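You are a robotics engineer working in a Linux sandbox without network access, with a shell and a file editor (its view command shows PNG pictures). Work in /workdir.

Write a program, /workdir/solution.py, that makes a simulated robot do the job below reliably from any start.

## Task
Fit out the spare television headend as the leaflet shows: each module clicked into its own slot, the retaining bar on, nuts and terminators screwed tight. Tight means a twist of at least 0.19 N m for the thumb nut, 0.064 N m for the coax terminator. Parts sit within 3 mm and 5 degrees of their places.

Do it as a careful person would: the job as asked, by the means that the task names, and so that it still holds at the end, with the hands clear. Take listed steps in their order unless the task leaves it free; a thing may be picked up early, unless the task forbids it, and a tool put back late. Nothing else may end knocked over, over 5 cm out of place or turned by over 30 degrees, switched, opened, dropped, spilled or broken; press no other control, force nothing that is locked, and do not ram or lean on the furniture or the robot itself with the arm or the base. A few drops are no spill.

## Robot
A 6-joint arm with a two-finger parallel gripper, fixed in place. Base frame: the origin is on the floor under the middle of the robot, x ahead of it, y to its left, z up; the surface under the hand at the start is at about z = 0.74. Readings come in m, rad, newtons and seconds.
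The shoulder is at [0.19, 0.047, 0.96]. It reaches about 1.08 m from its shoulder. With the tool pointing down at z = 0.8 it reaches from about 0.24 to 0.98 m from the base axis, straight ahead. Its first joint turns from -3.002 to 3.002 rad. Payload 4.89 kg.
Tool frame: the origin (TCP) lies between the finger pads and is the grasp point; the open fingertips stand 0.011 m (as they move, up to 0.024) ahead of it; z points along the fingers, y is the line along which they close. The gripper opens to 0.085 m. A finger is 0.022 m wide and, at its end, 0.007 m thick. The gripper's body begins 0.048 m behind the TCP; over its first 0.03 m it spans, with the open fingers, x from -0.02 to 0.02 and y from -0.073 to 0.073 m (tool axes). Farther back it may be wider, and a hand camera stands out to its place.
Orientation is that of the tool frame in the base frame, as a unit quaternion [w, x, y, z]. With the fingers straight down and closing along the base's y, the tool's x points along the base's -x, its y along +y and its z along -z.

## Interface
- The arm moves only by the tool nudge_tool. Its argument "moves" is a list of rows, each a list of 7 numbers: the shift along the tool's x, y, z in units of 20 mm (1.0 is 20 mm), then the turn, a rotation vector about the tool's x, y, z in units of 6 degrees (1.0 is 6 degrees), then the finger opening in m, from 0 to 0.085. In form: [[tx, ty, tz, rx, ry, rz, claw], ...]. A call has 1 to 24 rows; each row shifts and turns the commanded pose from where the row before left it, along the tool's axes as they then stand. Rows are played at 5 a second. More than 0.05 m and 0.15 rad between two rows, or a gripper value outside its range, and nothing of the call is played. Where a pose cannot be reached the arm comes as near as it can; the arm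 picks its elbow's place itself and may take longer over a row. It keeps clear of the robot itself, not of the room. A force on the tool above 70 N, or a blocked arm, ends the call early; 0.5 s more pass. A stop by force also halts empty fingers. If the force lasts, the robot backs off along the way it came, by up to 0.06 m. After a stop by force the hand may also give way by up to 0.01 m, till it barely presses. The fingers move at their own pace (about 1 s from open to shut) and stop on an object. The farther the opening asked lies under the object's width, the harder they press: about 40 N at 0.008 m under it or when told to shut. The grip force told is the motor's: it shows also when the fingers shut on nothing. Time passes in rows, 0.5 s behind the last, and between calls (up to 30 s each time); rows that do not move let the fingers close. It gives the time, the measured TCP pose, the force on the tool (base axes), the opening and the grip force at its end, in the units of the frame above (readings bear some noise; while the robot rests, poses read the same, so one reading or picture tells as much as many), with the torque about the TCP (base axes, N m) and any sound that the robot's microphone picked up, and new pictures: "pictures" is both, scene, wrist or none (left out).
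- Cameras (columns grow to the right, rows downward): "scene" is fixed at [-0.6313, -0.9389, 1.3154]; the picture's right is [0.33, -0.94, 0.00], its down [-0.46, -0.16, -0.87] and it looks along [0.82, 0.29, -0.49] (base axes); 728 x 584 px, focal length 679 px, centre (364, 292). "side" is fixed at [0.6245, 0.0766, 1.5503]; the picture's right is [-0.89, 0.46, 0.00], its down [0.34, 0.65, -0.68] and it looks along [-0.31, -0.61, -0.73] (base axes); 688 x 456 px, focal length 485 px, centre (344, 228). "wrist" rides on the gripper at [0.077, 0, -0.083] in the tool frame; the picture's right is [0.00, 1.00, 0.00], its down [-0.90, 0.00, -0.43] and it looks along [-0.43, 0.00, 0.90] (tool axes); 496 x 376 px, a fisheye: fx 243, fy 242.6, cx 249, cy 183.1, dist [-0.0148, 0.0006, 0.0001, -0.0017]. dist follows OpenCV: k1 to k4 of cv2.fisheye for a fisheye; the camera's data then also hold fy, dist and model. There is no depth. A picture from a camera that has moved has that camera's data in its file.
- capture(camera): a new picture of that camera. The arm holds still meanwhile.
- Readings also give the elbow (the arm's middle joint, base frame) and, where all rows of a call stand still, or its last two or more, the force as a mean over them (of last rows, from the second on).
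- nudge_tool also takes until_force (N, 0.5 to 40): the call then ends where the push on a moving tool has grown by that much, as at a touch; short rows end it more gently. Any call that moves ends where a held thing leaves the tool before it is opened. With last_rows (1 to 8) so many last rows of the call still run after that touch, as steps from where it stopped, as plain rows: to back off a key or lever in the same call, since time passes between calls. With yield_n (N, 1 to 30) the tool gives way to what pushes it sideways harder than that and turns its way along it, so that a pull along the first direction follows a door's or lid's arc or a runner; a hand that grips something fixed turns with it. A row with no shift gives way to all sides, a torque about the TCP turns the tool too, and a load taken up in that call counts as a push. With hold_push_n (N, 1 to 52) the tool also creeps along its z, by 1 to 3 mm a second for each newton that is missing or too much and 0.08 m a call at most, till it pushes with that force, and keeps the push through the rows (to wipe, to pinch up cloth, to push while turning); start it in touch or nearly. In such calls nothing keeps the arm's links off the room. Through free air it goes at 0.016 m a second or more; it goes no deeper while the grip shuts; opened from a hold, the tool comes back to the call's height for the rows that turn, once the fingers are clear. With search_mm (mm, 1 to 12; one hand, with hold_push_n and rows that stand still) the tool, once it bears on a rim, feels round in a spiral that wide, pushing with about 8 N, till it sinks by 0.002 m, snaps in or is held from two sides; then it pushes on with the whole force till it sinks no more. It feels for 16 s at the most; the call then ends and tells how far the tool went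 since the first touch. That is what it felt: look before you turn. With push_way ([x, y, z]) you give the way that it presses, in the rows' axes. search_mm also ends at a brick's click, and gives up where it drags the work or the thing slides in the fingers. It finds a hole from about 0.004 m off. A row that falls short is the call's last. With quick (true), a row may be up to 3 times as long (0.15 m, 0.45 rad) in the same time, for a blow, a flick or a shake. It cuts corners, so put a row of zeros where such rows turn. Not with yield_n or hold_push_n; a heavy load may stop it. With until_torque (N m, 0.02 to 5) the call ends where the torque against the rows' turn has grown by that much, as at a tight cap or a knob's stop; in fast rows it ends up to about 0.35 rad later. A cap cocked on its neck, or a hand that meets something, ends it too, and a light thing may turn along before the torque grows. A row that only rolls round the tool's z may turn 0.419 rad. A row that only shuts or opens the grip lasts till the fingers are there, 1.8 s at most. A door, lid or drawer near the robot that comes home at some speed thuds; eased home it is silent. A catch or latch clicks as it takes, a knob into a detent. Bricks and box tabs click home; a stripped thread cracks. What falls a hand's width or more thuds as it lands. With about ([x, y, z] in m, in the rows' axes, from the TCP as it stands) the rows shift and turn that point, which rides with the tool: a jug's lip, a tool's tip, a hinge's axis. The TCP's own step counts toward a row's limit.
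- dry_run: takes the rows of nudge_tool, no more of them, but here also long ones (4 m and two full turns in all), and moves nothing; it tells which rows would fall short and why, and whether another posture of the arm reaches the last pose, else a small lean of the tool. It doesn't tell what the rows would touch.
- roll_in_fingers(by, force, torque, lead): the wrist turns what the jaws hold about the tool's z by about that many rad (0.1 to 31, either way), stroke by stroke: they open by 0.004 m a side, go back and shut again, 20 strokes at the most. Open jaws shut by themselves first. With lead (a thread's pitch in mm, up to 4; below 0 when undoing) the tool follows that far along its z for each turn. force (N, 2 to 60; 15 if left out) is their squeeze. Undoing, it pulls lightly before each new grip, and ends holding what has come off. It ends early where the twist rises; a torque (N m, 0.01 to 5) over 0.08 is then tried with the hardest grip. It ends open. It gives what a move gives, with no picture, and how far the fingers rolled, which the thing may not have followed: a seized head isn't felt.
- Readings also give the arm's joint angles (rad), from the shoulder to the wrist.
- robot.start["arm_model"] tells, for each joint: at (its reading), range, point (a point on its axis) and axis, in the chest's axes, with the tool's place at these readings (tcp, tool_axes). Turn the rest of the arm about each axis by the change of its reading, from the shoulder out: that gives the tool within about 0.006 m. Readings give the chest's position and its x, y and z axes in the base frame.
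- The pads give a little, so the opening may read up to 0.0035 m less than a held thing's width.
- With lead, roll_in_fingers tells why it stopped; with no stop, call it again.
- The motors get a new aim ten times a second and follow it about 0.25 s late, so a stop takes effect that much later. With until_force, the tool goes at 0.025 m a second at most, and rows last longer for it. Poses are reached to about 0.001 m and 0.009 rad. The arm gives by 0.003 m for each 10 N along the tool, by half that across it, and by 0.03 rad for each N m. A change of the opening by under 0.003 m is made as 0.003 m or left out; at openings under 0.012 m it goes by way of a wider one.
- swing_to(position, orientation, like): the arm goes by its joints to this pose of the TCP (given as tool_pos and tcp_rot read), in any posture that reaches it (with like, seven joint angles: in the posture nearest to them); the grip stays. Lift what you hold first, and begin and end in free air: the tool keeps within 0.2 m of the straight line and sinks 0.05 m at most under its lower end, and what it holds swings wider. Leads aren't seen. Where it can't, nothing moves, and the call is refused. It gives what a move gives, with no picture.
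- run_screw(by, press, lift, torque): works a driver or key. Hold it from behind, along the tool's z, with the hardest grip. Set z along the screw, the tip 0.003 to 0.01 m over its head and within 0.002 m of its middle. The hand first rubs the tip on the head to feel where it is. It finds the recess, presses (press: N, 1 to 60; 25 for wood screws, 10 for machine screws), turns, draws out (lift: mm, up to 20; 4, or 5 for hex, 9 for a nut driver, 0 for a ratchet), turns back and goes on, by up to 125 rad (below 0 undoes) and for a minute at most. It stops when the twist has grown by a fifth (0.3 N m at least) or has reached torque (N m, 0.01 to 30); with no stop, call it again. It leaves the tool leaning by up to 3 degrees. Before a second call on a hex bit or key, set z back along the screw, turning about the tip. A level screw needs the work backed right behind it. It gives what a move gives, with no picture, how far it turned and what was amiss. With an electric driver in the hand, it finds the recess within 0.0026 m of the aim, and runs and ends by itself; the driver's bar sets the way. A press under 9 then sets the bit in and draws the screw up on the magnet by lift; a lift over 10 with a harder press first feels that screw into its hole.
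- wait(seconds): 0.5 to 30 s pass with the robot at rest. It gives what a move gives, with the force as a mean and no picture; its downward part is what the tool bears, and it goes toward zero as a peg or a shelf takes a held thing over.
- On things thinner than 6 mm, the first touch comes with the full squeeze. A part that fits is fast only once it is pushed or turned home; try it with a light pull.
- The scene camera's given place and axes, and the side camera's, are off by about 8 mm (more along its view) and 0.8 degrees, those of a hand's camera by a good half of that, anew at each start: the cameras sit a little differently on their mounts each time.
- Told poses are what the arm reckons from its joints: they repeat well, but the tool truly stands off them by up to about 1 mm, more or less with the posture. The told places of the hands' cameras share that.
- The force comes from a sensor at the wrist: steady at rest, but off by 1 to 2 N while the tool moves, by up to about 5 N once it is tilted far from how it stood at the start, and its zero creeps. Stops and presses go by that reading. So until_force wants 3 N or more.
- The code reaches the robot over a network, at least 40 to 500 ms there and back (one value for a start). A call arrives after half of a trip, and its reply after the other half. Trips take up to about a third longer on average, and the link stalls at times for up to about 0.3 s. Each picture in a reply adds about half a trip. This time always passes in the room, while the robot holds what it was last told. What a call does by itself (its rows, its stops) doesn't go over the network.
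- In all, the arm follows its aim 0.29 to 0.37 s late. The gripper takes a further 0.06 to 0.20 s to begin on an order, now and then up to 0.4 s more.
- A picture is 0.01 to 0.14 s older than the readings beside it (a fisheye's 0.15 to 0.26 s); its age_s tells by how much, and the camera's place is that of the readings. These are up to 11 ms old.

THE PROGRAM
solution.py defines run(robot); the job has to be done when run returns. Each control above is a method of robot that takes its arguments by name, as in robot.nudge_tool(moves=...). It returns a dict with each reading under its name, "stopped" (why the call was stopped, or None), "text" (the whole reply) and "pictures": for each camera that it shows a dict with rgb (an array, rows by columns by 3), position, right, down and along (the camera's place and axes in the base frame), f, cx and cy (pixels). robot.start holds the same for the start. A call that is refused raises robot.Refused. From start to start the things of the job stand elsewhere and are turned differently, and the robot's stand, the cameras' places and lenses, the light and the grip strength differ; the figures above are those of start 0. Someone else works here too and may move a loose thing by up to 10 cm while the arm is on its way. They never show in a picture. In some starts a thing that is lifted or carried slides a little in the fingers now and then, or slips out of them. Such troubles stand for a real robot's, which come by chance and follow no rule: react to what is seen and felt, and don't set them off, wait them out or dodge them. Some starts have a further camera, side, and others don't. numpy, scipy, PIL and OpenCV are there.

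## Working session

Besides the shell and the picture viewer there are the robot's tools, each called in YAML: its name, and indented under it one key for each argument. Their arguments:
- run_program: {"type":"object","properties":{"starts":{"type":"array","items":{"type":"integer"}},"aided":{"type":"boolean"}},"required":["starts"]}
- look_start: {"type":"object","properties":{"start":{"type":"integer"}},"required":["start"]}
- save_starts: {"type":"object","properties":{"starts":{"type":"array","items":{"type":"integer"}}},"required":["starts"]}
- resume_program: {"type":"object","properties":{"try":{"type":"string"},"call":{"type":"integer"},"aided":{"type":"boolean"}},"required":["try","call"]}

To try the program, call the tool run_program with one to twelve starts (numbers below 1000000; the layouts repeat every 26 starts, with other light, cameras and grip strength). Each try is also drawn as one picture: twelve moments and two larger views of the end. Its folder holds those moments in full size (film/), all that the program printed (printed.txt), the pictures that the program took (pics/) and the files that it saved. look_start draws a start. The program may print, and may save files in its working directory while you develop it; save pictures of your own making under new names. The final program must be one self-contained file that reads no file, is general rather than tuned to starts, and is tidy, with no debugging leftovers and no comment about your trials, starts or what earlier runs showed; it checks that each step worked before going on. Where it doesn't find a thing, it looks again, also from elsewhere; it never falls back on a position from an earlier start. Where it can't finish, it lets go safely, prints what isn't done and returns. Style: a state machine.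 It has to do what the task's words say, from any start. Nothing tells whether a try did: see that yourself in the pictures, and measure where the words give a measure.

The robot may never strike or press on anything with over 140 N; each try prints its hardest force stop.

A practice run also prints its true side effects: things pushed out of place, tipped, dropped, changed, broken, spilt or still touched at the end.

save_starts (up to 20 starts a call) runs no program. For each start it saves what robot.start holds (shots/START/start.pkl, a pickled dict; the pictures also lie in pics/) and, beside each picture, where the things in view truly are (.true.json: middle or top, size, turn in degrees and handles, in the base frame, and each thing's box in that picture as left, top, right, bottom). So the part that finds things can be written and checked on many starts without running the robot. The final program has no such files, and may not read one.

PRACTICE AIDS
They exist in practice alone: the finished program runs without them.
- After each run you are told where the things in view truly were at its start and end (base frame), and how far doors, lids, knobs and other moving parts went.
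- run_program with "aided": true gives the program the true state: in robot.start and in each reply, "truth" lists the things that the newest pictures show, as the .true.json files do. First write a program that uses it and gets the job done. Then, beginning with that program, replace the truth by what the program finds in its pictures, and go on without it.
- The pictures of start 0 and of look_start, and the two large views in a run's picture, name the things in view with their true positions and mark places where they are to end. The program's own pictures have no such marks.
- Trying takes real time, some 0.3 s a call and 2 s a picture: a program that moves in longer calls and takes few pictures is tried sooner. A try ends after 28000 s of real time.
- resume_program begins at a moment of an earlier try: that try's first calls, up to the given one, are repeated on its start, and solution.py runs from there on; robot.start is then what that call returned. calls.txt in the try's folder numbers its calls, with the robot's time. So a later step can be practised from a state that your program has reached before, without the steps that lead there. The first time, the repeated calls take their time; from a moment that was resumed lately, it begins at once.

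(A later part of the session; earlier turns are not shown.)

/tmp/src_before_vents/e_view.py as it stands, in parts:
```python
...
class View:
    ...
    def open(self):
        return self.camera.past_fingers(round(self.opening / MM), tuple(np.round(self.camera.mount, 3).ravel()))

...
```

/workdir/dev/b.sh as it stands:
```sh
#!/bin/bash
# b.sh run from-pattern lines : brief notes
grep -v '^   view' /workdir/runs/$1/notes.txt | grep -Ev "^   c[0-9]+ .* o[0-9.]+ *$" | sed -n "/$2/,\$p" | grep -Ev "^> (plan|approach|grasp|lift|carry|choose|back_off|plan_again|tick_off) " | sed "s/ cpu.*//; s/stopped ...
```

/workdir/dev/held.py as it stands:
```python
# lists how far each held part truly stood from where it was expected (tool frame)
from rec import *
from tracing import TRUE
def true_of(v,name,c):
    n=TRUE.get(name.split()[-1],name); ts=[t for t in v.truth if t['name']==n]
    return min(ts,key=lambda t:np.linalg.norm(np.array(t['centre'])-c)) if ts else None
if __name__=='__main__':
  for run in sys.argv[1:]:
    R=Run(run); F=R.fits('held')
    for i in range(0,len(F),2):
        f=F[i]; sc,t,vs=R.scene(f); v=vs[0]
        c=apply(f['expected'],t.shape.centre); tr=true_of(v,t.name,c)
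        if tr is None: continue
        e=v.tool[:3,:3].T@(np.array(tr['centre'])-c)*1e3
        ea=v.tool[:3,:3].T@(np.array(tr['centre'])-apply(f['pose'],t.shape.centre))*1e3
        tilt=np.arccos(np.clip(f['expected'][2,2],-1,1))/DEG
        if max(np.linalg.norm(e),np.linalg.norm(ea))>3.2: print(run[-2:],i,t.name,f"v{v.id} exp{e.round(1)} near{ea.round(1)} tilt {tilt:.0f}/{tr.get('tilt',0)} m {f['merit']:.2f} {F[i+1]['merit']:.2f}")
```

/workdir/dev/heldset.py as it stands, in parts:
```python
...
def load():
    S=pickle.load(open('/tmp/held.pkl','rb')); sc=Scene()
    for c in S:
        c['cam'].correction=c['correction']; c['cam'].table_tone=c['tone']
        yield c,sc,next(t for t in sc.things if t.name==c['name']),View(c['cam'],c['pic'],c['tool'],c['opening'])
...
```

run_program:
  starts: [37,48,63,74,36,41]
  aided: true

```text
start 37: the program ran to its end; ended at 1464 s after 277 calls; force stops 0; side effects: none; picture: runs/019_start37/film.png
truly, at the start (base frame, m): retaining bar middle [0.61, 0.409, 0.747], turned -43.0 degrees; power module middle [0.984, 0.133, 0.763], turned -84.0 degrees; fan module middle [0.773, 0.181, 0.758], turned -74.0 degrees; channel card middle [0.464, 0.654, 0.799], turned -43.0 degrees; channel card middle [0.423, 0.542, 0.799], turned -43.0 degrees; channel card middle [0.431, 0.685, 0.799], turned -43.0 degrees; channel card middle [0.322, 0.636, 0.799], turned -43.0 degrees; channel card middle [0.498, 0.622, 0.799], turned -43.0 degrees; channel card middle [0.356, 0.604, 0.799], turned -43.0 degrees; blank filler middle [0.274, 0.711, 0.752], turned 105.0 degrees; thumb nut middle [0.63, 0.246, 0.748], turned 85.0 degrees; thumb nut middle [0.681, 0.272, 0.748], turned 157.0 degrees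; coax terminator middle [1.076, 0.209, 0.747], turned 32.0 degrees; coax terminator middle [0.726, 0.064, 0.747], turned -113.0 degrees
truly, at the end (base frame, m): retaining bar middle [0.636, 0.461, 0.843], turned -45.0 degrees; power module middle [0.984, 0.133, 0.763], turned -84.0 degrees; fan module middle [0.773, 0.181, 0.758], turned -74.0 degrees; channel card middle [0.464, 0.654, 0.799], turned -43.0 degrees; channel card middle [0.423, 0.542, 0.799], turned -43.0 degrees; channel card middle [0.431, 0.685, 0.799], turned -43.0 degrees; channel card middle [0.322, 0.636, 0.799], turned -43.0 degrees; channel card middle [0.498, 0.622, 0.799], turned -43.0 degrees; channel card middle [0.356, 0.604, 0.799], turned -43.0 degrees; blank filler middle [0.274, 0.711, 0.752], turned 105.0 degrees; thumb nut middle [0.743, 0.355, 0.858], turned -7.0 degrees; thumb nut middle [0.531, 0.566, 0.858], turned 56.0 degrees; coax terminator middle [0.792, 0.345, 0.845], turned 150.0 degrees; coax terminator middle [0.822, 0.375, 0.845], turned 33.0 degrees; headend chassis middle [0.686, 0.474, 0.799], turned -45.0 degrees; module stand middle [0.946, 0.313, 0.758], turned -45.0 degrees
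retaining bar: the hand could not get at it
left thumb nut: the hand could not get at it
right thumb nut: the hand could not get at it
front terminator: the hand could not get at it
rear terminator: the hand could not get at it
rear terminator: it is not where it was
Not done: power module, orange card, blue card, white card, green card, purple card, yellow card, blank filler, fan module

start 48: the program ran to its end; ended at 534 s after 139 calls; force stops 0; side effects: he power is still touched; picture: runs/019_start48/film.png
truly, at the start (base frame, m): retaining bar middle [0.209, -0.506, 0.747], turned -136.0 degrees; power module middle [0.388, -0.891, 0.763], turned 48.0 degrees; fan module middle [0.161, -0.963, 0.758], turned -107.0 degrees; channel card middle [0.775, -0.414, 0.799], turned -105.0 degrees; channel card middle [0.657, -0.429, 0.799], turned -105.0 degrees; channel card middle [0.788, -0.37, 0.799], turned -105.0 degrees; channel card middle [0.694, -0.296, 0.799], turned -105.0 degrees; channel card middle [0.763, -0.458, 0.799], turned -105.0 degrees; channel card middle [0.682, -0.34, 0.799], turned -105.0 degrees; blank filler middle [0.521, -0.369, 0.758], turned 93.0 degrees; thumb nut middle [0.188, -0.694, 0.748], turned 28.0 degrees; thumb nut middle [0.457, -0.736, 0.748], turned -115.0 degrees; coax terminator middle [0.08, -0.659, 0.747], turned 44.0 degrees; coax terminator middle [0.171, -0.616, 0.747], turned -174.0 degrees; headend chassis middle [0.438, -0.58, 0.799], turned -135.0 degrees
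truly, at the end (base frame, m): retaining bar middle [0.209, -0.506, 0.747], turned -136.0 degrees; power module middle [0.529, -0.484, 0.956], turned -135.0 degrees; fan module middle [0.161, -0.963, 0.758], turned -107.0 degrees; channel card middle [0.775, -0.414, 0.799], turned -105.0 degrees; channel card middle [0.657, -0.429, 0.799], turned -105.0 degrees; channel card middle [0.788, -0.37, 0.799], turned -105.0 degrees; channel card middle [0.694, -0.296, 0.799], turned -105.0 degrees; channel card middle [0.763, -0.458, 0.799], turned -105.0 degrees; channel card middle [0.682, -0.34, 0.799], turned -105.0 degrees; blank filler middle [0.521, -0.369, 0.758], turned 93.0 degrees; thumb nut middle [0.188, -0.694, 0.748], turned 28.0 degrees; thumb nut middle [0.457, -0.736, 0.748], turned -115.0 degrees; coax terminator middle [0.08, -0.659, 0.747], turned 44.0 degrees; coax terminator middle [0.171, -0.616, 0.747], turned -174.0 degrees; headend chassis middle [0.438, -0.58, 0.799], turned -135.0 degrees; card stand middle [0.73, -0.378, 0.758], turned -105.0 degrees
power module: the hand could not get at it
power module: it has swung in the fingers
power module: it did not go into its slot
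power module: it did not go into its slot
power module: it did not go into its slot
power module: it did not go into its slot
power module: it did not go into its slot
power module: it did not go into its slot
power module: it did not go into its slot
power module: it did not go into its slot
power module: it did not go into its slot
power module: it did not go into its slot
power module: there is no clear way
power module: there is no clear way
power module: there is no clear way
Not done: power module, orange card, blue card, white card, green card, purple card, yellow card, blank filler, fan module, retaining bar, left thumb nut, right thumb nut, front terminator, rear terminator

start 63: the program ran to its end; ended at 806 s after 181 calls; force stops 0; side effects: none; picture: runs/019_start63/film.png
truly, at the start (base frame, m): retaining bar middle [0.61, 0.409, 0.747], turned -43.0 degrees; power module middle [0.984, 0.133, 0.763], turned -84.0 degrees; fan module middle [0.773, 0.181, 0.758], turned -74.0 degrees; channel card middle [0.464, 0.654, 0.799], turned -43.0 degrees; channel card middle [0.423, 0.542, 0.799], turned -43.0 degrees; channel card middle [0.431, 0.685, 0.799], turned -43.0 degrees; channel card middle [0.322, 0.636, 0.799], turned -43.0 degrees; channel card middle [0.498, 0.622, 0.799], turned -43.0 degrees; channel card middle [0.356, 0.604, 0.799], turned -43.0 degrees; blank filler middle [0.274, 0.711, 0.752], turned 105.0 degrees; thumb nut middle [0.63, 0.246, 0.748], turned 85.0 degrees; thumb nut middle [0.681, 0.272, 0.748], turned 157.0 degrees; coax terminator middle [1.076, 0.209, 0.747], turned 32.0 degrees; coax terminator middle [0.726, 0.064, 0.747], turned -113.0 degrees; card stand middle [0.412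, 0.63, 0.758], turned -43.0 degrees
truly, at the end (base frame, m): retaining bar middle [0.637, 0.46, 0.843], turned -45.0 degrees; power module middle [0.984, 0.133, 0.763], turned -84.0 degrees; fan module middle [0.773, 0.181, 0.758], turned -74.0 degrees; channel card middle [0.464, 0.654, 0.799], turned -43.0 degrees; channel card middle [0.423, 0.542, 0.799], turned -43.0 degrees; channel card middle [0.431, 0.685, 0.799], turned -43.0 degrees; channel card middle [0.322, 0.636, 0.799], turned -43.0 degrees; channel card middle [0.498, 0.622, 0.799], turned -43.0 degrees; channel card middle [0.356, 0.604, 0.799], turned -43.0 degrees; blank filler middle [0.274, 0.711, 0.752], turned 105.0 degrees; thumb nut middle [0.63, 0.246, 0.748], turned 85.0 degrees; thumb nut middle [0.681, 0.272, 0.748], turned 157.0 degrees; coax terminator middle [0.822, 0.375, 0.845], turned 175.0 degrees; coax terminator middle [0.792, 0.345, 0.845], turned 175.0 degrees; headend chassis middle [0.686, 0.474, 0.799], turned -45.0 degrees; module stand middle [0.946, 0.313, 0.758], turned -45.0 degrees
rear terminator: the fingers did not close on it
Not done: power module, orange card, blue card, white card, green card, purple card, yellow card, blank filler, fan module, left thumb nut, right thumb nut

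start 74: the program ran to its end; ended at 259 s after 66 calls; force stops 0; side effects: none; picture: runs/019_start74/film.png
truly, at the start (base frame, m): retaining bar middle [0.21, -0.506, 0.747], turned -136.0 degrees; power module middle [0.388, -0.891, 0.763], turned 48.0 degrees; fan module middle [0.162, -0.963, 0.758], turned -107.0 degrees; channel card middle [0.775, -0.414, 0.799], turned -105.0 degrees; channel card middle [0.657, -0.429, 0.799], turned -105.0 degrees; channel card middle [0.788, -0.37, 0.799], turned -105.0 degrees; channel card middle [0.694, -0.296, 0.799], turned -105.0 degrees; channel card middle [0.763, -0.458, 0.799], turned -105.0 degrees; channel card middle [0.682, -0.34, 0.799], turned -105.0 degrees; blank filler middle [0.521, -0.369, 0.758], turned 93.0 degrees; thumb nut middle [0.188, -0.694, 0.748], turned 28.0 degrees; thumb nut middle [0.457, -0.736, 0.748], turned -115.0 degrees; coax terminator middle [0.08, -0.659, 0.747], turned 44.0 degrees; coax terminator middle [0.172, -0.616, 0.747], turned -174.0 degrees
truly, at the end (base frame, m): retaining bar middle [0.21, -0.506, 0.747], turned -136.0 degrees; power module middle [0.533, -0.482, 0.806], turned -135.0 degrees; fan module middle [0.162, -0.963, 0.758], turned -107.0 degrees; channel card middle [0.775, -0.414, 0.799], turned -105.0 degrees; channel card middle [0.657, -0.429, 0.799], turned -105.0 degrees; channel card middle [0.788, -0.37, 0.799], turned -105.0 degrees; channel card middle [0.694, -0.296, 0.799], turned -105.0 degrees; channel card middle [0.763, -0.458, 0.799], turned -105.0 degrees; channel card middle [0.682, -0.34, 0.799], turned -105.0 degrees; blank filler middle [0.521, -0.369, 0.758], turned 93.0 degrees; thumb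 nut middle [0.188, -0.694, 0.748], turned 28.0 degrees; thumb nut middle [0.457, -0.736, 0.748], turned -115.0 degrees; coax terminator middle [0.08, -0.659, 0.747], turned 44.0 degrees; coax terminator middle [0.172, -0.616, 0.747], turned -174.0 degrees; headend chassis middle [0.439, -0.58, 0.799], turned -135.0 degrees; card stand middle [0.73, -0.378, 0.758], turned -105.0 degrees
Not done: orange card, blue card, white card, green card, purple card, yellow card, blank filler, fan module, retaining bar, left thumb nut, right thumb nut, front terminator, rear terminator

start 36: the program ran to its end; ended at 642 s after 101 calls; force stops 0; side effects: none; picture: runs/019_start36/film.png
truly, at the start (base frame, m): retaining bar middle [0.506, -0.088, 0.747], turned -79.0 degrees; power module middle [0.729, -0.566, 0.763], turned -62.0 degrees; fan module middle [0.783, -0.235, 0.758], turned 29.0 degrees; channel card middle [0.714, 0.232, 0.799], turned -102.0 degrees; channel card middle [0.597, 0.211, 0.799], turned -102.0 degrees; channel card middle [0.724, 0.277, 0.799], turned -102.0 degrees; channel card middle [0.626, 0.345, 0.799], turned -102.0 degrees; channel card middle [0.705, 0.187, 0.799], turned -102.0 degrees; channel card middle [0.617, 0.301, 0.799], turned -102.0 degrees; blank filler middle [0.768, 0.057, 0.752], turned 62.0 degrees; thumb nut middle [0.425, -0.196, 0.748], turned 127.0 degrees; thumb nut middle [0.724, -0.057, 0.748], turned 57.0 degrees; coax terminator middle [0.781, -0.343, 0.747], turned -108.0 degrees; coax terminator middle [0.373, -0.306, 0.747], turned 113.0 degrees; module stand middle [0.69, -0.397, 0.758], turned -90.0 degrees; headend chassis middle [0.62, -0.1, 0.799], turned -90.0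 degrees
truly, at the end (base frame, m): retaining bar middle [0.576, -0.075, 0.843], turned -90.0 degrees; power module middle [0.729, -0.566, 0.763], turned -62.0 degrees; fan module middle [0.783, -0.235, 0.758], turned 29.0 degrees; channel card middle [0.714, 0.232, 0.799], turned -102.0 degrees; channel card middle [0.597, 0.211, 0.799], turned -102.0 degrees; channel card middle [0.724, 0.277, 0.799], turned -102.0 degrees; channel card middle [0.626, 0.345, 0.799], turned -102.0 degrees; channel card middle [0.705, 0.187, 0.799], turned -102.0 degrees; channel card middle [0.617, 0.301, 0.799], turned -102.0 degrees; blank filler middle [0.768, 0.057, 0.752], turned 62.0 degrees; thumb nut middle [0.576, 0.075, 0.858], turned 94.0 degrees; thumb nut middle [0.576, -0.224, 0.858], turned -30.0 degrees; coax terminator middle [0.781, -0.343, 0.747], turned -108.0 degrees; coax terminator middle [0.373, -0.306, 0.747], turned 113.0 degrees; headend chassis middle [0.62, -0.1, 0.799], turned -90.0 degrees; module stand middle [0.69, -0.397, 0.758], turned -90.0 degrees
Not done: power module, orange card, blue card, white card, green card, purple card, yellow card, blank filler, fan module, front terminator, rear terminator

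start 41: the program ran to its end; ended at 686 s after 104 calls; force stops 0; side effects: none; picture: runs/019_start41/film.png
truly, at the start (base frame, m): retaining bar middle [0.373, 0.306, 0.747], turned 121.0 degrees; power module middle [0.606, 0.058, 0.763], turned -7.0 degrees; fan module middle [0.892, 0.316, 0.758], turned 116.0 degrees; channel card middle [0.398, 0.695, 0.799], turned -29.0 degrees; channel card middle [0.385, 0.576, 0.799], turned -29.0 degrees; channel card middle [0.358, 0.717, 0.799], turned -29.0 degrees; channel card middle [0.264, 0.644, 0.799], turned -29.0 degrees; channel card middle [0.438, 0.672, 0.799], turned -29.0 degrees; channel card middle [0.304, 0.621, 0.799], turned -29.0 degrees; blank filler middle [0.375, 0.363, 0.76], turned 31.0 degrees; thumb nut middle [0.951, -0.028, 0.748], turned -125.0 degrees; thumb nut middle [0.83, 0.073, 0.748], turned 96.0 degrees; coax terminator middle [0.726, 0.191, 0.747], turned 143.0 degrees; coax terminator middle [0.756, 0.059, 0.747], turned 99.0 degrees; card stand middle [0.352, 0.66, 0.758], turned -29.0 degrees
truly, at the end (base frame, m): retaining bar middle [0.531, 0.353, 0.843], turned -45.0 degrees; power module middle [0.606, 0.058, 0.763], turned -7.0 degrees; fan module middle [0.892, 0.316, 0.758], turned 116.0 degrees; channel card middle [0.398, 0.695, 0.799], turned -29.0 degrees; channel card middle [0.385, 0.576, 0.799], turned -29.0 degrees; channel card middle [0.358, 0.717, 0.799], turned -29.0 degrees; channel card middle [0.264, 0.644, 0.799], turned -29.0 degrees; channel card middle [0.438, 0.672, 0.799], turned -29.0 degrees; channel card middle [0.304, 0.621, 0.799], turned -29.0 degrees; blank filler middle [0.401, 0.38, 0.752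], turned -153.0 degrees; thumb nut middle [0.636, 0.249, 0.858], turned 139.0 degrees; thumb nut middle [0.425, 0.46, 0.858], turned 10.0 degrees; coax terminator middle [0.726, 0.191, 0.747], turned 143.0 degrees; coax terminator middle [0.756, 0.059, 0.747], turned 99.0 degrees; headend chassis middle [0.58, 0.368, 0.799], turned -45.0 degrees; module stand middle [0.84, 0.207, 0.758], turned -45.0 degrees
Not done: power module, orange card, blue card, white card, green card, purple card, yellow card, blank filler, fan module, front terminator, rear terminator
```

```bash
cd /workdir && W=190 dev/b.sh 019_start48 '> inspect power' 150 | grep -Ev "^  (polish|confirm|hole|level)" | head -100
```

```text
> inspect power module t112
  follow power module 0.81 at[256,185,22] tilt89 moved 1.8 TRUE[1.9,0.4,-0.2]
> drag power module t144
   c33 p[383.1,-882.9,829.3] d[-0.2,0.3,-0.5] F[0.9,0.6,0.7] o0.0 {uf3}  
   c34 p[381.9,-882.6,811.4] d[-1.5,0.7,2.4] F[0.0,0.6,0.6] o0.0 {uf3} STOP 
   c35 p[432.8,-852.2,811.2] d[-1.1,0.4,-0.2] F[-2.2,-0.5,4.6] o0.0 {'hold_push_n': 6}  
!! power module: the hand could not get at it
   c36 p[433.0,-851.4,848.2] d[0.2,0.8,-3.0] F[0.4,1.0,0.2] o0.0 {uf25}  
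> inspect power module t166
  follow power module 0.54 at[201,199,23] tilt86 moved 9.0 TRUE[-1.5,-4.1,-1.3]
  find power module 0.81 at[206,199,22] tilt89 moved 11.7 TRUE[2.1,0.2,-0.3]
  plan cost 1.39 stops 1 grasp 56 w72 lift 0.025
   c43 p[435.0,-858.6,780.2] d[-0.7,-0.2,-0.6] F[0.9,0.5,1.2] o0.0851 {uf6}  
   c45 p[435.8,-858.6,805.6] d[0.1,-0.2,-0.2] F[1.2,0.2,-3.5] o0.0718 {uf15}  
  held power module 0.79 at[-488,-183,47] tilt89 slid[0.4,0.0,1.3][-0.1,0.4,0.2] TRUE[0.4,0.2,-1.0]
> put_down power module t213
   c48 p[663.7,-103.6,786.7] d[-0.9,0.3,-0.6] F[1.7,-0.4,-3.2] o0.0718 {uf4}  
   c49 p[664.0,-104.2,780.9] d[-0.6,-0.3,11.6] F[1.5,-0.6,-2.8] o0.0718 {uf3} STOP 
> inspect power module t221
  follow power module 0.81 at[-490,-181,22] tilt89 moved 1.0 TRUE[1.2,-0.2,-0.1]
  plan cost 0.46 stops 0 grasp 51 w36 lift 0.025
   c57 p[599.9,-91.1,778.2] d[0.2,0.2,0.2] F[-0.4,1.2,0.1] o0.0543 {uf6}  
   c59 p[599.3,-91.0,802.0] d[-0.4,0.3,-1.0] F[-0.4,1.5,-2.7] o0.0361 {uf15}  
  sight chassis 0.79 at[1,0,59] tilt0 moved 0.7 TRUE[1.3,-0.0,-1.2]
  held power module 0.67 at[-164,-2,185] tilt25 slid[-1.6,-0.3,9.7][0.2,24.8,-0.0] TRUE[-0.8,-1.7,-3.6]
!! power module: it has swung in the fingers
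   c63 p[533.5,-502.1,979.0] d[0.8,-0.4,0.5] F[-0.8,-1.0,-4.2] o0.0361 {uf15}  
  sight chassis 0.96 at[0,0,59] tilt0 moved 0.2 TRUE[0.9,-0.3,-1.3]
  held power module 0.71 at[-137,-2,182] tilt0 slid[0.7,0.1,-1.4][-0.1,-0.0,0.1] TRUE[-2.3,-2.3,-3.4]
  sight chassis 0.89 at[0,0,59] tilt0 moved 0.4 TRUE[1.0,-0.4,-1.2]
> insert power module t264
   c67 p[531.4,-503.3,951.3] d[0.2,-0.1,-0.3] F[0.5,-0.1,-4.2] o0.0361 {uf6}  
   c68 p[532.0,-503.1,942.1] d[0.8,0.1,10.5] F[1.3,-1.3,-2.2] o0.0361 {uf7} STOP 
!! power module: it did not go into its slot
   c69 p[530.8,-503.4,966.9] d[-1.0,-0.2,-0.4] F[-0.3,-0.1,-4.3] o0.0361 {uf15}  
   c70 p[531.7,-503.5,987.9] d[0.1,-0.3,-0.2] F[0.6,-0.6,-4.4] o0.0361 {uf15}  
  sight chassis 0.94 at[1,0,59] tilt0 moved 0.6 TRUE[1.2,0.0,-1.3]
  held power module 0.60 at[-135,-2,181] tilt1 slid[-0.1,0.1,0.1][-0.1,-0.7,0.0] TRUE[-2.1,-2.8,-3.8]
  sight chassis 0.90 at[0,0,59] tilt0 moved 0.6 TRUE[0.9,-0.3,-1.2]
> insert power module t285
   c74 p[530.7,-503.9,952.1] d[-0.4,-0.7,0.4] F[0.5,-0.3,-3.9] o0.0361 {uf6}  
   c75 p[531.3,-503.8,942.1] d[0.2,-0.6,10.4] F[0.8,0.0,-3.4] o0.0361 {uf7} STOP 
!! power module: it did not go into its slot
   c76 p[531.1,-504.0,965.9] d[-0.2,-0.4,0.1] F[0.4,-0.6,-4.8] o0.0361 {uf15}  
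   c77 p[530.6,-504.4,987.0] d[-0.8,-1.1,0.4] F[0.4,-0.6,-4.6] o0.0361 {uf15}  
  sight chassis 0.92 at[0,0,59] tilt0 moved 0.5 TRUE[1.2,-0.1,-1.2]
  held power module 0.69 at[-137,-2,183] tilt1 slid[0.0,0.1,-0.8][-0.1,0.7,-0.0] TRUE[-2.4,-3.3,-4.6]
  sight chassis 0.96 at[0,0,59] tilt0 moved 0.4 TRUE[1.0,-0.3,-1.2]
> insert power module t315
   c81 p[530.9,-504.2,950.8] d[0.8,-0.1,-0.2] F[-0.1,-0.4,-3.9] o0.0361 {uf6}  
   c82 p[530.7,-504.0,942.2] d[0.6,0.1,11.2] F[0.8,-0.4,-2.8] o0.0361 {uf7} STOP 
!! power module: it did not go into its slot
   c83 p[530.9,-503.9,966.5] d[-0.1,-0.3,0.5] F[-0.1,-0.9,-4.1] o0.0361 {uf15}  
   c84 p[531.7,-502.6,987.5] d[0.4,0.7,0.8] F[0.1,-0.6,-4.0] o0.0361 {uf15}  
  sight chassis 0.95 at[0,0,59] tilt0 moved 0.3 TRUE[1.1,-0.3,-1.3]
  held power module 0.70 at[-136,-2,182] tilt0 slid[-0.0,0.1,0.7][-0.1,-0.1,-0.1] TRUE[-2.9,-2.3,-4.0]
  sight chassis 0.91 at[0,0,59] tilt0 moved 0.5 TRUE[1.1,-0.3,-1.2]
> insert power module t343
   c88 p[530.7,-502.3,952.2] d[-0.1,0.8,0.5] F[0.3,-0.9,-4.1] o0.0361 {uf6}  
   c89 p[530.7,-503.6,942.6] d[-0.1,-0.5,10.9] F[0.5,-0.6,-4.6] o0.0361 {uf7} STOP 
!! power module: it did not go into its slot
   c90 p[531.0,-502.8,967.2] d[-0.1,0.5,0.6] F[-0.1,-0.4,-4.5] o0.0361 {uf15}  
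   c91 p[530.7,-503.3,986.6] d[-0.7,-0.3,0.6] F[0.5,-0.9,-4.4] o0.0361 {uf15}  
  sight chassis 0.95 at[0,0,59] tilt0 moved 0.4 TRUE[1.1,-0.1,-1.3]
  held power module 0.72 at[-136,-2,181] tilt0 slid[-0.7,0.1,0.6][-0.1,0.0,0.0] TRUE[-3.6,-2.8,-3.0]
  sight chassis 0.93 at[0,0,59] tilt0 moved 0.5 TRUE[1.0,-0.1,-1.2]
> insert power module t364
   c95 p[532.0,-502.0,952.2] d[-0.2,-0.2,-0.3] F[-0.2,-1.1,-3.7] o0.0361 {uf6}  
   c96 p[531.7,-502.7,943.8] d[-0.5,-0.9,11.3] F[0.3,-1.9,-3.6] o0.0361 {uf7} STOP 
!! power module: it did not go into its slot
   c97 p[532.4,-501.4,967.3] d[1.0,1.5,-0.2] F[0.0,-1.0,-4.5] o0.0361 {uf15}  
   c98 p[531.7,-502.2,986.1] d[0.5,0.9,-0.6] F[-0.2,-0.2,-4.1] o0.0361 {uf15}  
  sight chassis 0.95 at[1,0,59] tilt0 moved 0.7 TRUE[1.2,0.1,-1.3]
  held power module 0.70 at[-137,-3,182] tilt0 slid[0.6,0.1,-0.6][-0.1,-0.0,-0.0] TRUE[-2.8,-2.2,-3.9]
  sight chassis 0.90 at[0,0,59] tilt0 moved 0.4 TRUE[0.8,-0.3,-1.2]
> insert power module t385
   c102 p[533.0,-503.3,952.1] d[0.4,1.0,0.4] F[0.2,-0.6,-4.0] o0.0361 {uf6}  
   c103 p[533.2,-504.1,942.3] d[0.6,0.2,10.6] F[0.3,-0.9,-2.8] o0.0361 {uf7} STOP 
!! power module: it did not go into its slot
   c104 p[531.6,-502.8,967.8] d[-0.6,0.5,0.7] F[-0.3,-0.3,-4.2] o0.0361 {uf15}  
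   c105 p[530.7,-502.1,988.4] d[-0.7,0.6,0.9] F[-0.2,-0.6,-4.3] o0.0361 {uf15}  
  sight chassis 0.89 at[0,0,59] tilt0 moved 0.3 TRUE[1.1,-0.4,-1.3]
  held power module 0.71 at[-137,-2,182] tilt0 slid[0.1,0.1,-0.1][-0.1,-0.0,-0.0] TRUE[-3.1,-2.5,-3.4]
  sight chassis 0.89 at[0,0,59] tilt0 moved 0.4 TRUE[0.9,-0.4,-1.2]
> insert power module t414
   c109 p[530.8,-503.0,952.0] d[-0.1,-0.4,0.4] F[0.2,-0.6,-3.2] o0.0361 {uf6}  
   c110 p[531.6,-503.3,942.1] d[0.7,-0.7,10.5] F[0.3,-1.1,-2.3] o0.0361 {uf7} STOP 
!! power module: it did not go into its slot
   c111 p[530.7,-502.3,965.4] d[-0.6,0.7,-0.5] F[-0.1,0.0,-4.6] o0.0361 {uf15}  
   c112 p[530.6,-503.4,986.7] d[-0.5,-0.6,-0.0] F[0.0,-0.6,-4.7] o0.0361 {uf15}  
  sight chassis 0.95 at[1,0,59] tilt0 moved 0.7 TRUE[1.2,0.1,-1.2]
  held power module 0.70 at[-135,-3,181] tilt0 slid[-0.0,0.0,0.0][-0.0,-0.0,-0.1] TRUE[-3.1,-3.0,-3.9]
  sight chassis 0.94 at[0,0,59] tilt0 moved 0.4 TRUE[1.1,-0.1,-1.2]
> insert power module t444
   c116 p[529.2,-501.2,952.3] d[-0.1,0.4,0.7] F[0.1,-0.6,-3.9] o0.0361 {uf6}  
   c117 p[529.5,-502.2,946.9] d[0.2,-0.6,15.3] F[0.7,-1.7,-2.6] o0.0361 {uf7} STOP 
!! power module: it did not go into its slot
   c118 p[528.8,-501.5,968.9] d[-1.5,1.0,-0.0] F[-0.2,0.0,-3.8] o0.0361 {uf15}  
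   c119 p[529.3,-501.8,986.9] d[-1.7,1.0,0.3] F[-0.2,-0.4,-4.4] o0.0361 {uf15}  
  sight chassis 0.93 at[1,0,59] tilt0 moved 0.7 TRUE[1.3,0.1,-1.3]
```

```bash
cd /workdir/dev && cat show.py | head -40; cat heldset.py | head -50; python show.py 019_start48 held power 1 3 3 3
```

```text
# show.py run how name first count [scale] [cols] [margin]
from rec import *
R=Run(sys.argv[1]); F=R.fits(sys.argv[2],sys.argv[3])[int(sys.argv[4]):][:int(sys.argv[5])]
scale=float(sys.argv[6]) if len(sys.argv)>6 else 2; cols=int(sys.argv[7]) if len(sys.argv)>7 else 3; margin=int(sys.argv[8]) if len(sys.argv)>8 else 25
ims=[];lab=[]
for f in F:
    if f['pose'] is None: continue
    p=R.pics(f,scale,margin); ims+=p; lab+=[f"{f['how']} {f['merit']:.2f} v{i}" for i in f['views']]
tile(ims,cols,1,labels=lab)
from rec import *
from held import true_of
import pickle
def build(runs):
    out=[]
    for run in runs:
        R=Run(run); F=[f for f in R.fits('held')]; seen=set()
        for f in F:
            if f['views'][0] in seen: continue
            seen.add(f['views'][0])
            sc,t,vs=R.scene(f); v=vs[0]
            tr=true_of(v,t.name,apply(f['expected'],t.shape.centre))
            ch=[x for x in v.truth if x['name']=='headend chassis']
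            if tr: out.append(dict(run=run,id=v.id,name=t.name,pic=dict(position=v.told[:3,3],down=v.told[:3,1],along=v.told[:3,2],rgb=v.picture),cam=R.cam,tool=v.tool,opening=v.opening,expected=f['expected'],truth=tr,correction=f['correction'],tone=f['tone']))
    return out
def load():
    S=pickle.load(open('/tmp/held.pkl','rb')); sc=Scene()
    for c in S:
        c['cam'].correction=c['correction']; c['cam'].table_tone=c['tone']
        yield c,sc,next(t for t in sc.things if t.name==c['name']),View(c['cam'],c['pic'],c['tool'],c['opening'])
if __name__=='__main__':
    S=build(sys.argv[1:]); pickle.dump(S,open('/tmp/held.pkl','wb')); print(len(S))
```

View /workdir/dev/a.png

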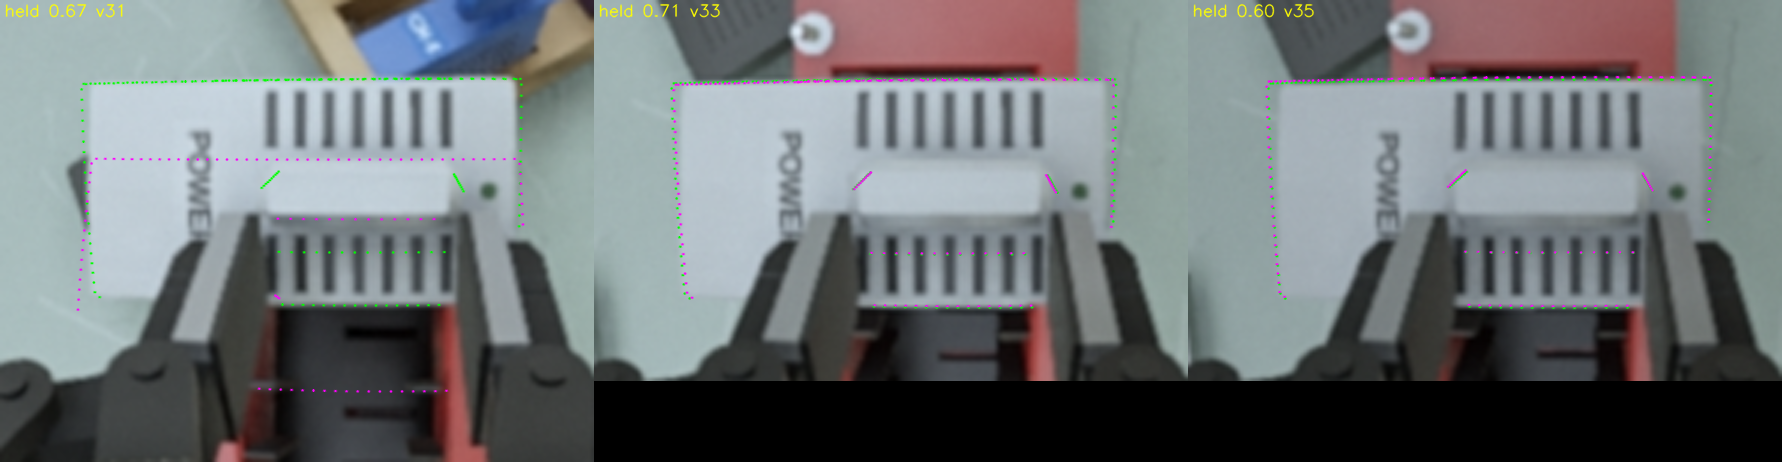

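```bash
cd /workdir && cat src/b_shape.py src/f1_edges.py; cat dev/held.py | head -30; ls /tmp/held.pkl dev/*.py
```

```text
from a_geom import *  # BUILD-DROP


# --------------------------------------------------------------------------------------------
# Shapes: unions of upright prisms, for drawing outlines and for keeping clear
# --------------------------------------------------------------------------------------------
class Prism:
    """A convex polygon (counter-clockwise) drawn out along z, with edges rounded by `bevel`."""

    def __init__(self, corners, z0, z1, bevel=0.0, smooth=False, at=np.eye(4)):
        corners = np.array(corners, float)
        n = len(corners)
        along = unit(np.roll(corners, -1, axis=0) - corners)
        sides = np.column_stack([along[:, 1], -along[:, 0], np.zeros(n)])
        before = np.roll(sides, 1, axis=0)
        inset = (sides + before) / (1 + np.sum(sides * before, axis=1, keepdims=True))
        low = np.column_stack([corners, np.full(n, z0 + bevel)]) - bevel * inset
        high = low + UP * (z1 - z0 - 2 * bevel)
        ups = np.tile(UP, (n, 1))
        R = at[:3, :3]
        self.starts = apply(at, np.vstack([low, high, low]))
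        self.ends = apply(at, np.vstack([np.roll(low, -1, axis=0), np.roll(high, -1, axis=0), high]))
        self.faces = np.stack([np.vstack([sides, sides, sides]), np.vstack([-ups, ups, before])], 1) @ R.T
        self.bevel = np.full(3 * n, bevel)
        self.smooth = np.repeat([False, False, smooth], n)
        self.normals = np.vstack([sides, UP, -UP]) @ R.T
        depths = np.r_[np.sum(sides[:, :2] * corners, axis=1), z1, -z0]
        self.depths = depths + self.normals @ at[:3, 3]
        self.corners = apply(at, np.column_stack([np.tile(corners, (2, 1)), np.repeat([z0, z1], n)]))
        least, most = np.r_[corners.min(axis=0), z0], np.r_[corners.max(axis=0), z1]
        self.middle, self.half = at @ shift(*(least + most) / 2), (most - least) / 2
        self.rounding = self.half[:2].min() if smooth else 0.0

    def distance(self, points):
        """Signed distance of points from the prism; too small rather than too large near edges."""
        return (points @ self.normals.T - self.depths).max(axis=-1)

    def entry(self, eye, points, grow):
        """The share of the way from the eye to each point that is free of the prism, grown by `grow`."""
        rate = (points - eye) @ self.normals.T
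        rate[np.abs(rate) < 1e-12] = 1e-12
        t = (self.depths + grow - self.normals @ eye) / rate
        enter = np.where(rate < 0, t, 0).max(axis=1)
        return np.where(enter < np.where(rate > 0, t, 1).min(axis=1), np.minimum(enter, 1), 1)


def box(x, y, z, bevel=0.0, at=np.eye(4)):
    """A box from ranges in mm; a single number is a width about zero."""
    (x0, x1), (y0, y1), (z0, z1) = [MM * np.array((-r / 2, r / 2) if np.isscalar(r) else r) for r in (x, y, z)]
    return Prism([(x0, y0), (x1, y0), (x1, y1), (x0, y1)], z0, z1, bevel * MM, at=at)


def cylinder(diameter, z, xy=(0, 0), bevel=0.0, sides=20, at=np.eye(4)):
    """An upright cylinder, in mm."""
    a = np.arange(sides) * 2 * np.pi / sides
    corners = np.column_stack([np.cos(a), np.sin(a)]) * diameter / (1 + np.cos(np.pi / sides)) + xy
    return Prism(corners * MM, z[0] * MM, z[1] * MM, bevel * MM, smooth=True, at=at)


class Shape:
    """`grooves` are points on dark lines of the surface, each with the line's way and the surface's normal."""

    def __init__(self, *prisms, grooves=()):
        self.prisms, self.grooves = prisms, np.reshape(grooves, (-1, 3, 3))
        for name in ("starts", "ends", "faces", "bevel", "smooth", "corners"):
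            setattr(self, name, np.concatenate([getattr(p, name) for p in prisms]))
        self.owner = np.concatenate([np.full(len(p.bevel), i) for i, p in enumerate(prisms)])
        self.low, self.high = self.corners.min(axis=0), self.corners.max(axis=0)
        self.centre = (self.low + self.high) / 2
        self.bounds = np.array(list(itertools.product(*zip(self.low, self.high))))
        self.radius = np.linalg.norm(self.corners - self.centre, axis=1).max()

    def distance(self, points):
        return np.min([p.distance(points) for p in self.prisms], axis=0)

    def facets(self, count):
        """Points spread evenly over the surface, and their normals, each as long as its share of the area."""
        hulls = [ConvexHull(prism.corners) for prism in self.prisms]
        a, b, c = np.vstack([hull.points[hull.simplices] for hull in hulls]).transpose(1, 0, 2)
        normals = np.vstack([hull.equations[:, :3] for hull in hulls])
        area = np.cumsum(np.linalg.norm(np.cross(b - a, c - a), axis=1) / 2)
        i = np.searchsorted(area, (np.arange(count) + 0.5) / count * area[-1])
        uv = (0.3 + np.arange(count)[:, None] * (0.754878, 0.569840)) % 1
        uv = np.where(uv.sum(axis=1, keepdims=True) > 1, 1 - uv, uv)
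        points = a[i] + uv[:, :1] * (b - a)[i] + uv[:, 1:] * (c - a)[i]
        outside = self.distance(points + 0.1 * MM * normals[i]) > 0
        return points[outside], normals[i][outside] * area[-1] / count

    def patches(self):
        """Corners of convex pieces, short enough for a fisheye to draw them nearly straight."""
        patches = []
        for prism in self.prisms:
            local = apply(inv(prism.middle), prism.corners)
            cuts = [np.linspace(-h, h, int(h / 0.03) + 2) for h in prism.half]
            for cell in itertools.product(*[zip(c, c[1:]) for c in cuts]):
                patches.append(apply(prism.middle, np.clip(local, *np.transpose(cell))))
        return patches

    def surface(self, spacing):
        """Points spread over the corners, the edges and the faces."""
        edge, fraction = self.stations(spacing)
        points = [self.corners, self.starts[edge] + fraction[:, None] * (self.ends - self.starts)[edge]]
        for prism in self.prisms:
            low, high = np.split(prism.corners, 2)
            for corner, side, up in zip(low, np.roll(low, -1, axis=0) - low, high - low):
                a, b = [np.linspace(0, 1, int(np.linalg.norm(v) / spacing / 1.5) + 2)[1:-1] for v in (side, up)]
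                points.append((corner + a[:, None, None] * side + b[:, None] * up).reshape(-1, 3))
        points = np.vstack(points)
        cells = np.round(points[len(self.corners):] / spacing).astype(int)
        return np.vstack([self.corners, points[len(self.corners) + np.unique(cells, axis=0, return_index=True)[1]]])

    def stations(self, spacing):
        """Edge numbers and fractions of points spread along the edges."""
        length = np.linalg.norm(self.ends - self.starts, axis=1)
        count = np.maximum(1, np.round(length / spacing)).astype(int)
        edge = np.repeat(np.arange(len(count)), count)
        first = np.repeat(np.cumsum(count) - count, count)
        return edge, (np.arange(len(edge)) - first + 0.5) / count[edge]

    def creases(self, count):
        """Points spread along the edges, a step along the edge from each, the faces beside it, and its smoothness."""
        length = np.linalg.norm(self.ends - self.starts, axis=1)
        spacing = length.sum() / count
        edge, fraction = self.stations(spacing)
        along, faces = (self.ends - self.starts)[edge], self.faces[edge]
        points = self.starts[edge] + fraction[:, None] * along + self.bevel[edge, None] * unit(faces.sum(axis=1))
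        across = (faces[:, 0] - faces[:, 1]) * 0.3 * MM
        free = np.minimum(self.distance(points + across), self.distance(points - across)) > -0.05 * MM
        steps = along / np.bincount(edge)[edge, None]
        return points[free], steps[free], faces[free], (self.smooth | (self.bevel > 1.2 * MM))[edge][free]

    def edge_points(self, eye, edge, fraction):
        """Points on the edges as the eye sees them, their tangents and outward ways, and the faces in view."""
        along = self.ends[edge] - self.starts[edge]
        points = self.starts[edge] + fraction[:, None] * along
        faces = self.faces[edge]
        ray = unit(eye - points)
        front = np.sum(np.einsum("nij,nj->ni", faces, ray) > 0, axis=1)
        middle = unit(faces.sum(axis=1))
        outward = unit(np.cross(along, ray))
        outward *= np.where(np.sum(outward * middle, axis=1) < 0, -1, 1)[:, None]
        points += self.bevel[edge, None] * np.where(front[:, None] == 1, outward, middle)
        return points, unit(along), outward, front

    def outline(self, eye, spacing):
        """The stations that the eye sees, on rims and on sharp creases."""
        edge, fraction = self.stations(spacing)
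        points, _, _, front = self.edge_points(eye, edge, fraction)
        keep = (front == 1) | ((front == 2) & ~self.smooth[edge] & (self.bevel[edge] < 1.2 * MM))
        edge, fraction, points = edge[keep], fraction[keep], points[keep]
        across = (self.faces[edge, 0] - self.faces[edge, 1]) * 0.3 * MM
        keep = np.ones(len(edge), bool)
        for i, prism in enumerate(self.prisms):
            joined = np.minimum(prism.distance(points + across), prism.distance(points - across)) < 0
            keep &= (self.owner[edge] == i) | ~(joined | (prism.entry(eye, points, -0.1 * MM) < 1))
        return edge[keep], fraction[keep]
from e_view import *  # BUILD-DROP


# --------------------------------------------------------------------------------------------
# Fine poses, from a shape's edges
# --------------------------------------------------------------------------------------------
def sight(eye, points, placed, grow):
    """The share of the way from the eye to each point that is free of the placed shapes."""
    share = np.ones(len(points))
    rays = unit(points - eye)
    for shape, T in placed:
        back = inv(T)
        for prism in shape.prisms:
            offset = apply(T, prism.middle[:3, 3]) - eye
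            along = np.maximum(rays @ offset, 0)
            near = offset @ offset - along ** 2 < (np.linalg.norm(prism.half) + grow) ** 2
            if near.any():
                share[near] = np.minimum(share[near], prism.entry(apply(back, eye), apply(back, points[near]), grow))
    return share


def outline_in(view, shape, T, others):
    """The points of the shape's edges that the view shows: in its own frame, as pixels, their normals, and which are grooves."""
    eye = apply(inv(T), view.eye)
    pixel = np.linalg.norm(eye - shape.centre) / view.camera.focal[0]
    points, along, _, _ = shape.edge_points(eye, *shape.outline(eye, 3 * pixel))
    grooves = shape.grooves[np.sum(unit(eye - shape.grooves[:, 0]) * shape.grooves[:, 2], axis=1) > pixel / (1.7 * MM)]
    grooves = grooves[sight(eye, grooves[:, 0] + MM * grooves[:, 2], [(shape, np.eye(4))], MM / 2) == 1]
    dark = np.repeat([False, True], [len(points), len(grooves)])
    points, along = np.vstack([points, grooves[:, 0]]), np.vstack([along, grooves[:, 1]])
    world = apply(T, points)
    pixels = view.project(world)
    tangent = view.project(apply(T, points + along * pixel)) - pixels
    keep = view.sees(world) & (np.linalg.norm(tangent, axis=1) > 0.2)
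    keep &= np.all((pixels > 4) & (pixels < view.camera.size - 5), axis=1)
    keep[keep] = sight(view.eye, world[keep] + 2 * MM * unit(view.eye - world[keep]), others, 0.5 * MM) == 1
    return points[keep], pixels[keep], unit(tangent[keep]) @ [[0, 1], [-1, 0]], dark[keep]


def nearest_edges(view, pixels, normals, dark, reach):
    """How far along each normal the picture has an edge, or a dark line, and how clear that is, from 0 to 1."""
    if len(pixels) == 0:
        return np.zeros(0), np.zeros(0)
    steps = np.arange(-reach - 2.5, reach + 2.51, 0.25)
    lines = pixels[:, None] + steps[:, None] * normals[:, None]
    beside = (normals @ [[0, 1], [-1, 0]])[:, None]
    profile = sample(view.rgb, np.array([lines - beside, lines, lines + beside]), cv2.INTER_CUBIC).mean(axis=0)
    slope = np.linalg.norm(profile[:, 10:-6] - profile[:, 6:-10], axis=2)
    trough = np.sum(np.minimum(profile[:, 16:], profile[:, :-16]) - profile[:, 8:-8], axis=2) * 0.7
    slope = cv2.GaussianBlur(np.where(dark[:, None], trough, slope), (7, 1), 1.5)
    before, at, after, steps = slope[:, :-2], slope[:, 1:-1], slope[:, 2:], steps[9:-9]
    merit = np.where((at >= before) & (at > after), at * np.exp(-0.85 * (steps / reach) ** 2), 0)
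    best = np.arange(len(pixels)), merit.argmax(axis=1)
    a, b, c = before[best], at[best], after[best]
    offset = steps[best[1]] + 0.125 * (a - c) / np.minimum(a - 2 * b + c, -1e-6)
    return np.clip(offset, -reach, reach), np.where(merit[best] > 0, np.clip((b - 5) / 15, 0, 1), 0)


def red_rim(view, pixels, normals, _, reach):
    """The same for the outermost of the pixels and the rim of the chassis's red, which no other edge is mistaken for."""
    if len(pixels) < 3:
        return np.zeros(len(pixels)), np.zeros(len(pixels))
    hull = cv2.convexHull(np.float32(pixels))
    outermost = np.array([cv2.pointPolygonTest(hull, pixel, True) < 1 for pixel in pixels.tolist()])
    lines = pixels[:, None] + np.linspace(-reach, reach, 41)[:, None] * normals[:, None]
    red = sample(view.shows("red frame"), lines)
    drop = red[:, 0] - red[:, -1]
    return np.sign(drop) * (2 * red.mean(axis=1) - 1) * reach, outermost * np.abs(drop) * sample(view.open, lines).min(axis=1)


def fit_edges(shape, T, views, others, spread, axes=None, reaches=(3, 2, 1.5, 1.2), mount_spread=None, edges=nearest_edges):
    """Moves a pose until the shape's edges lie on those of the pictures.

    `spread` is how far the pose may plausibly shift (mm) and turn (degrees) along the frame `axes`.
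    With `mount_spread` the camera's seat on the tool is corrected too.
    Returns the pose and the share of the edges that were found in place.
    """
    camera = views[0].camera
    axes = shift(*apply(T, shape.centre)) if axes is None else axes
    local, seat = inv(axes) @ T, camera.correction
    scale = np.array(list(spread) + list(mount_spread or [])) * np.resize([MM] * 3 + [DEG] * 3, 12 if mount_spread else 6)

    def poses(x):
        d = x * scale
        return axes @ pose(d[:3], d[3:6]) @ local, seat @ pose(d[6:9], d[9:]) if mount_spread else seat

    x, support = np.zeros(len(scale)), 0.0
    for reach in reaches:
        T, camera.correction = poses(x)
        seen = [(view, *outline_in(view, shape, T, others)) for view in views]
        offset, clear = map(np.concatenate, zip(*[edges(view, *outline, reach) for view, _, *outline in seen]))
        if len(offset) < 8:
            return T, 0.0

        def moved(x):
            T, correction = poses(x)
            return np.concatenate([np.sum((camera.project(apply(inv(view.told @ correction) @ T, points)) - pixels) * normals, axis=1)
                                   for view, points, pixels, normals, _ in seen])

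        J = np.column_stack([moved(x + 1e-3 * e) / 1e-3 for e in np.eye(len(x))])
        step = np.zeros(len(x))
        for _ in range(8):
            weight = clear / (1 + ((J @ step - offset) / (0.3 * reach)) ** 2) / reach
            step = np.linalg.solve(J.T @ (J * weight[:, None]) + np.eye(len(x)), J.T @ (weight * offset) - x)
        x = x + step
        support = np.mean(np.minimum(1, 3 * clear) * (np.abs(J @ step - offset) < 0.8))
    T, camera.correction = poses(x)
    return T, support
# lists how far each held part truly stood from where it was expected (tool frame)
from rec import *
from tracing import TRUE
def true_of(v,name,c):
    n=TRUE.get(name.split()[-1],name); ts=[t for t in v.truth if t['name']==n]
    return min(ts,key=lambda t:np.linalg.norm(np.array(t['centre'])-c)) if ts else None
if __name__=='__main__':
  for run in sys.argv[1:]:
    R=Run(run); F=R.fits('held')
    for i in range(0,len(F),2):
        f=F[i]; sc,t,vs=R.scene(f); v=vs[0]
        c=apply(f['expected'],t.shape.centre); tr=true_of(v,t.name,c)
        if tr is None: continue
        e=v.tool[:3,:3].T@(np.array(tr['centre'])-c)*1e3
        ea=v.tool[:3,:3].T@(np.array(tr['centre'])-apply(f['pose'],t.shape.centre))*1e3
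        tilt=np.arccos(np.clip(f['expected'][2,2],-1,1))/DEG
        if max(np.linalg.norm(e),np.linalg.norm(ea))>3.2: print(run[-2:],i,t.name,f"v{v.id} exp{e.round(1)} near{ea.round(1)} tilt {tilt:.0f}/{tr.get('tilt',0)} m {f['merit']:.2f} {F[i+1]['merit']:.2f}")
/tmp/held.pkl
dev/ba.py
dev/basic.py
dev/build.py
dev/c3.py
dev/col.py
dev/data.py
dev/devsol.py
dev/e2.py
dev/easel.py
dev/gt.py
dev/held.py
dev/heldset.py
dev/lay.py
dev/m_ch.py
dev/m_mod.py
dev/mont.py
dev/rec.py
dev/show.py
dev/sol_015.py
dev/sub.py
dev/survey.py
dev/t1.py
dev/t2.py
dev/t3.py
dev/t4.py
dev/t5.py
dev/t6.py
dev/t7.py
dev/t_bay.py
dev/t_col.py
dev/t_dbg.py
dev/t_dbg2.py
dev/t_find.py
dev/t_held.py
dev/t_held2.py
dev/t_held3.py
dev/t_held4.py
dev/t_held5.py
dev/t_kin.py
dev/t_map.py
dev/t_nut.py
dev/t_plan.py
dev/t_stand.py
dev/t_twin.py
dev/t_vent.py
dev/tile.py
dev/truth.py
dev/vis0.py
dev/why.py
```

```bash
cd /workdir/dev && cat t_held5.py; export OMP_NUM_THREADS=1; time python heldset.py 015_start{26,27,28,29,30,31,32,33,34,35} 019_start{48,74}; python - <<'EOF'
import pickle
S=pickle.load(open('/tmp/held.pkl','rb')); print(S[-3]['truth'])
EOF
sed -n '/^def rating/,/^def /p' ../src/f3_search.py
```

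```text
import pickle,numpy as np,sys,itertools
np.set_printoptions(suppress=True,precision=1)
R=sorted(pickle.load(open('/tmp/cands0.pkl','rb'))+pickle.load(open('/tmp/cands1.pkl','rb')),key=lambda r:r[0])
for i,n,o in R:
    if 'bar' in n and not 157<i<166: x=o[0]; print(i,f"sup{x['sup']:.2f} ang{x['ang']:.1f} sl{x['sl'][::2]} err{x['err']} dt{x['dt']:.1f}")
for near in (.15,.25,.35,.5):
    f=lambda x,k:x['sup']*(x['n']+1)**.25*np.exp(-.02*np.linalg.norm(x['sl'])-.001*abs(x['ang'])+near*(k==0))
    print(near,[(i,round(o[0]['sup'],2)) for i,n,o in R if ('nut' in n or 'term' in n) and max(range(len(o)),key=lambda k:f(o[k],k))>0 and np.linalg.norm(o[max(range(len(o)),key=lambda k:f(o[k],k))]['err'])>3])
216
def rating(kind, sightings, poses):
    seen, near = np.sum([s.edges(poses, kind.creases) for s in sightings], axis=0)
    return np.sqrt(likeness(kind, sightings, poses) + 0.05) * near / (seen + 10)


def nudged(poses, centre, shifts, turns):
real	1m23.801s
user	1m19.640s
sys	0m3.888s
Traceback (most recent call last):
  File "<stdin>", line 2, in <module>
ModuleNotFoundError: No module named 'e_view'
```

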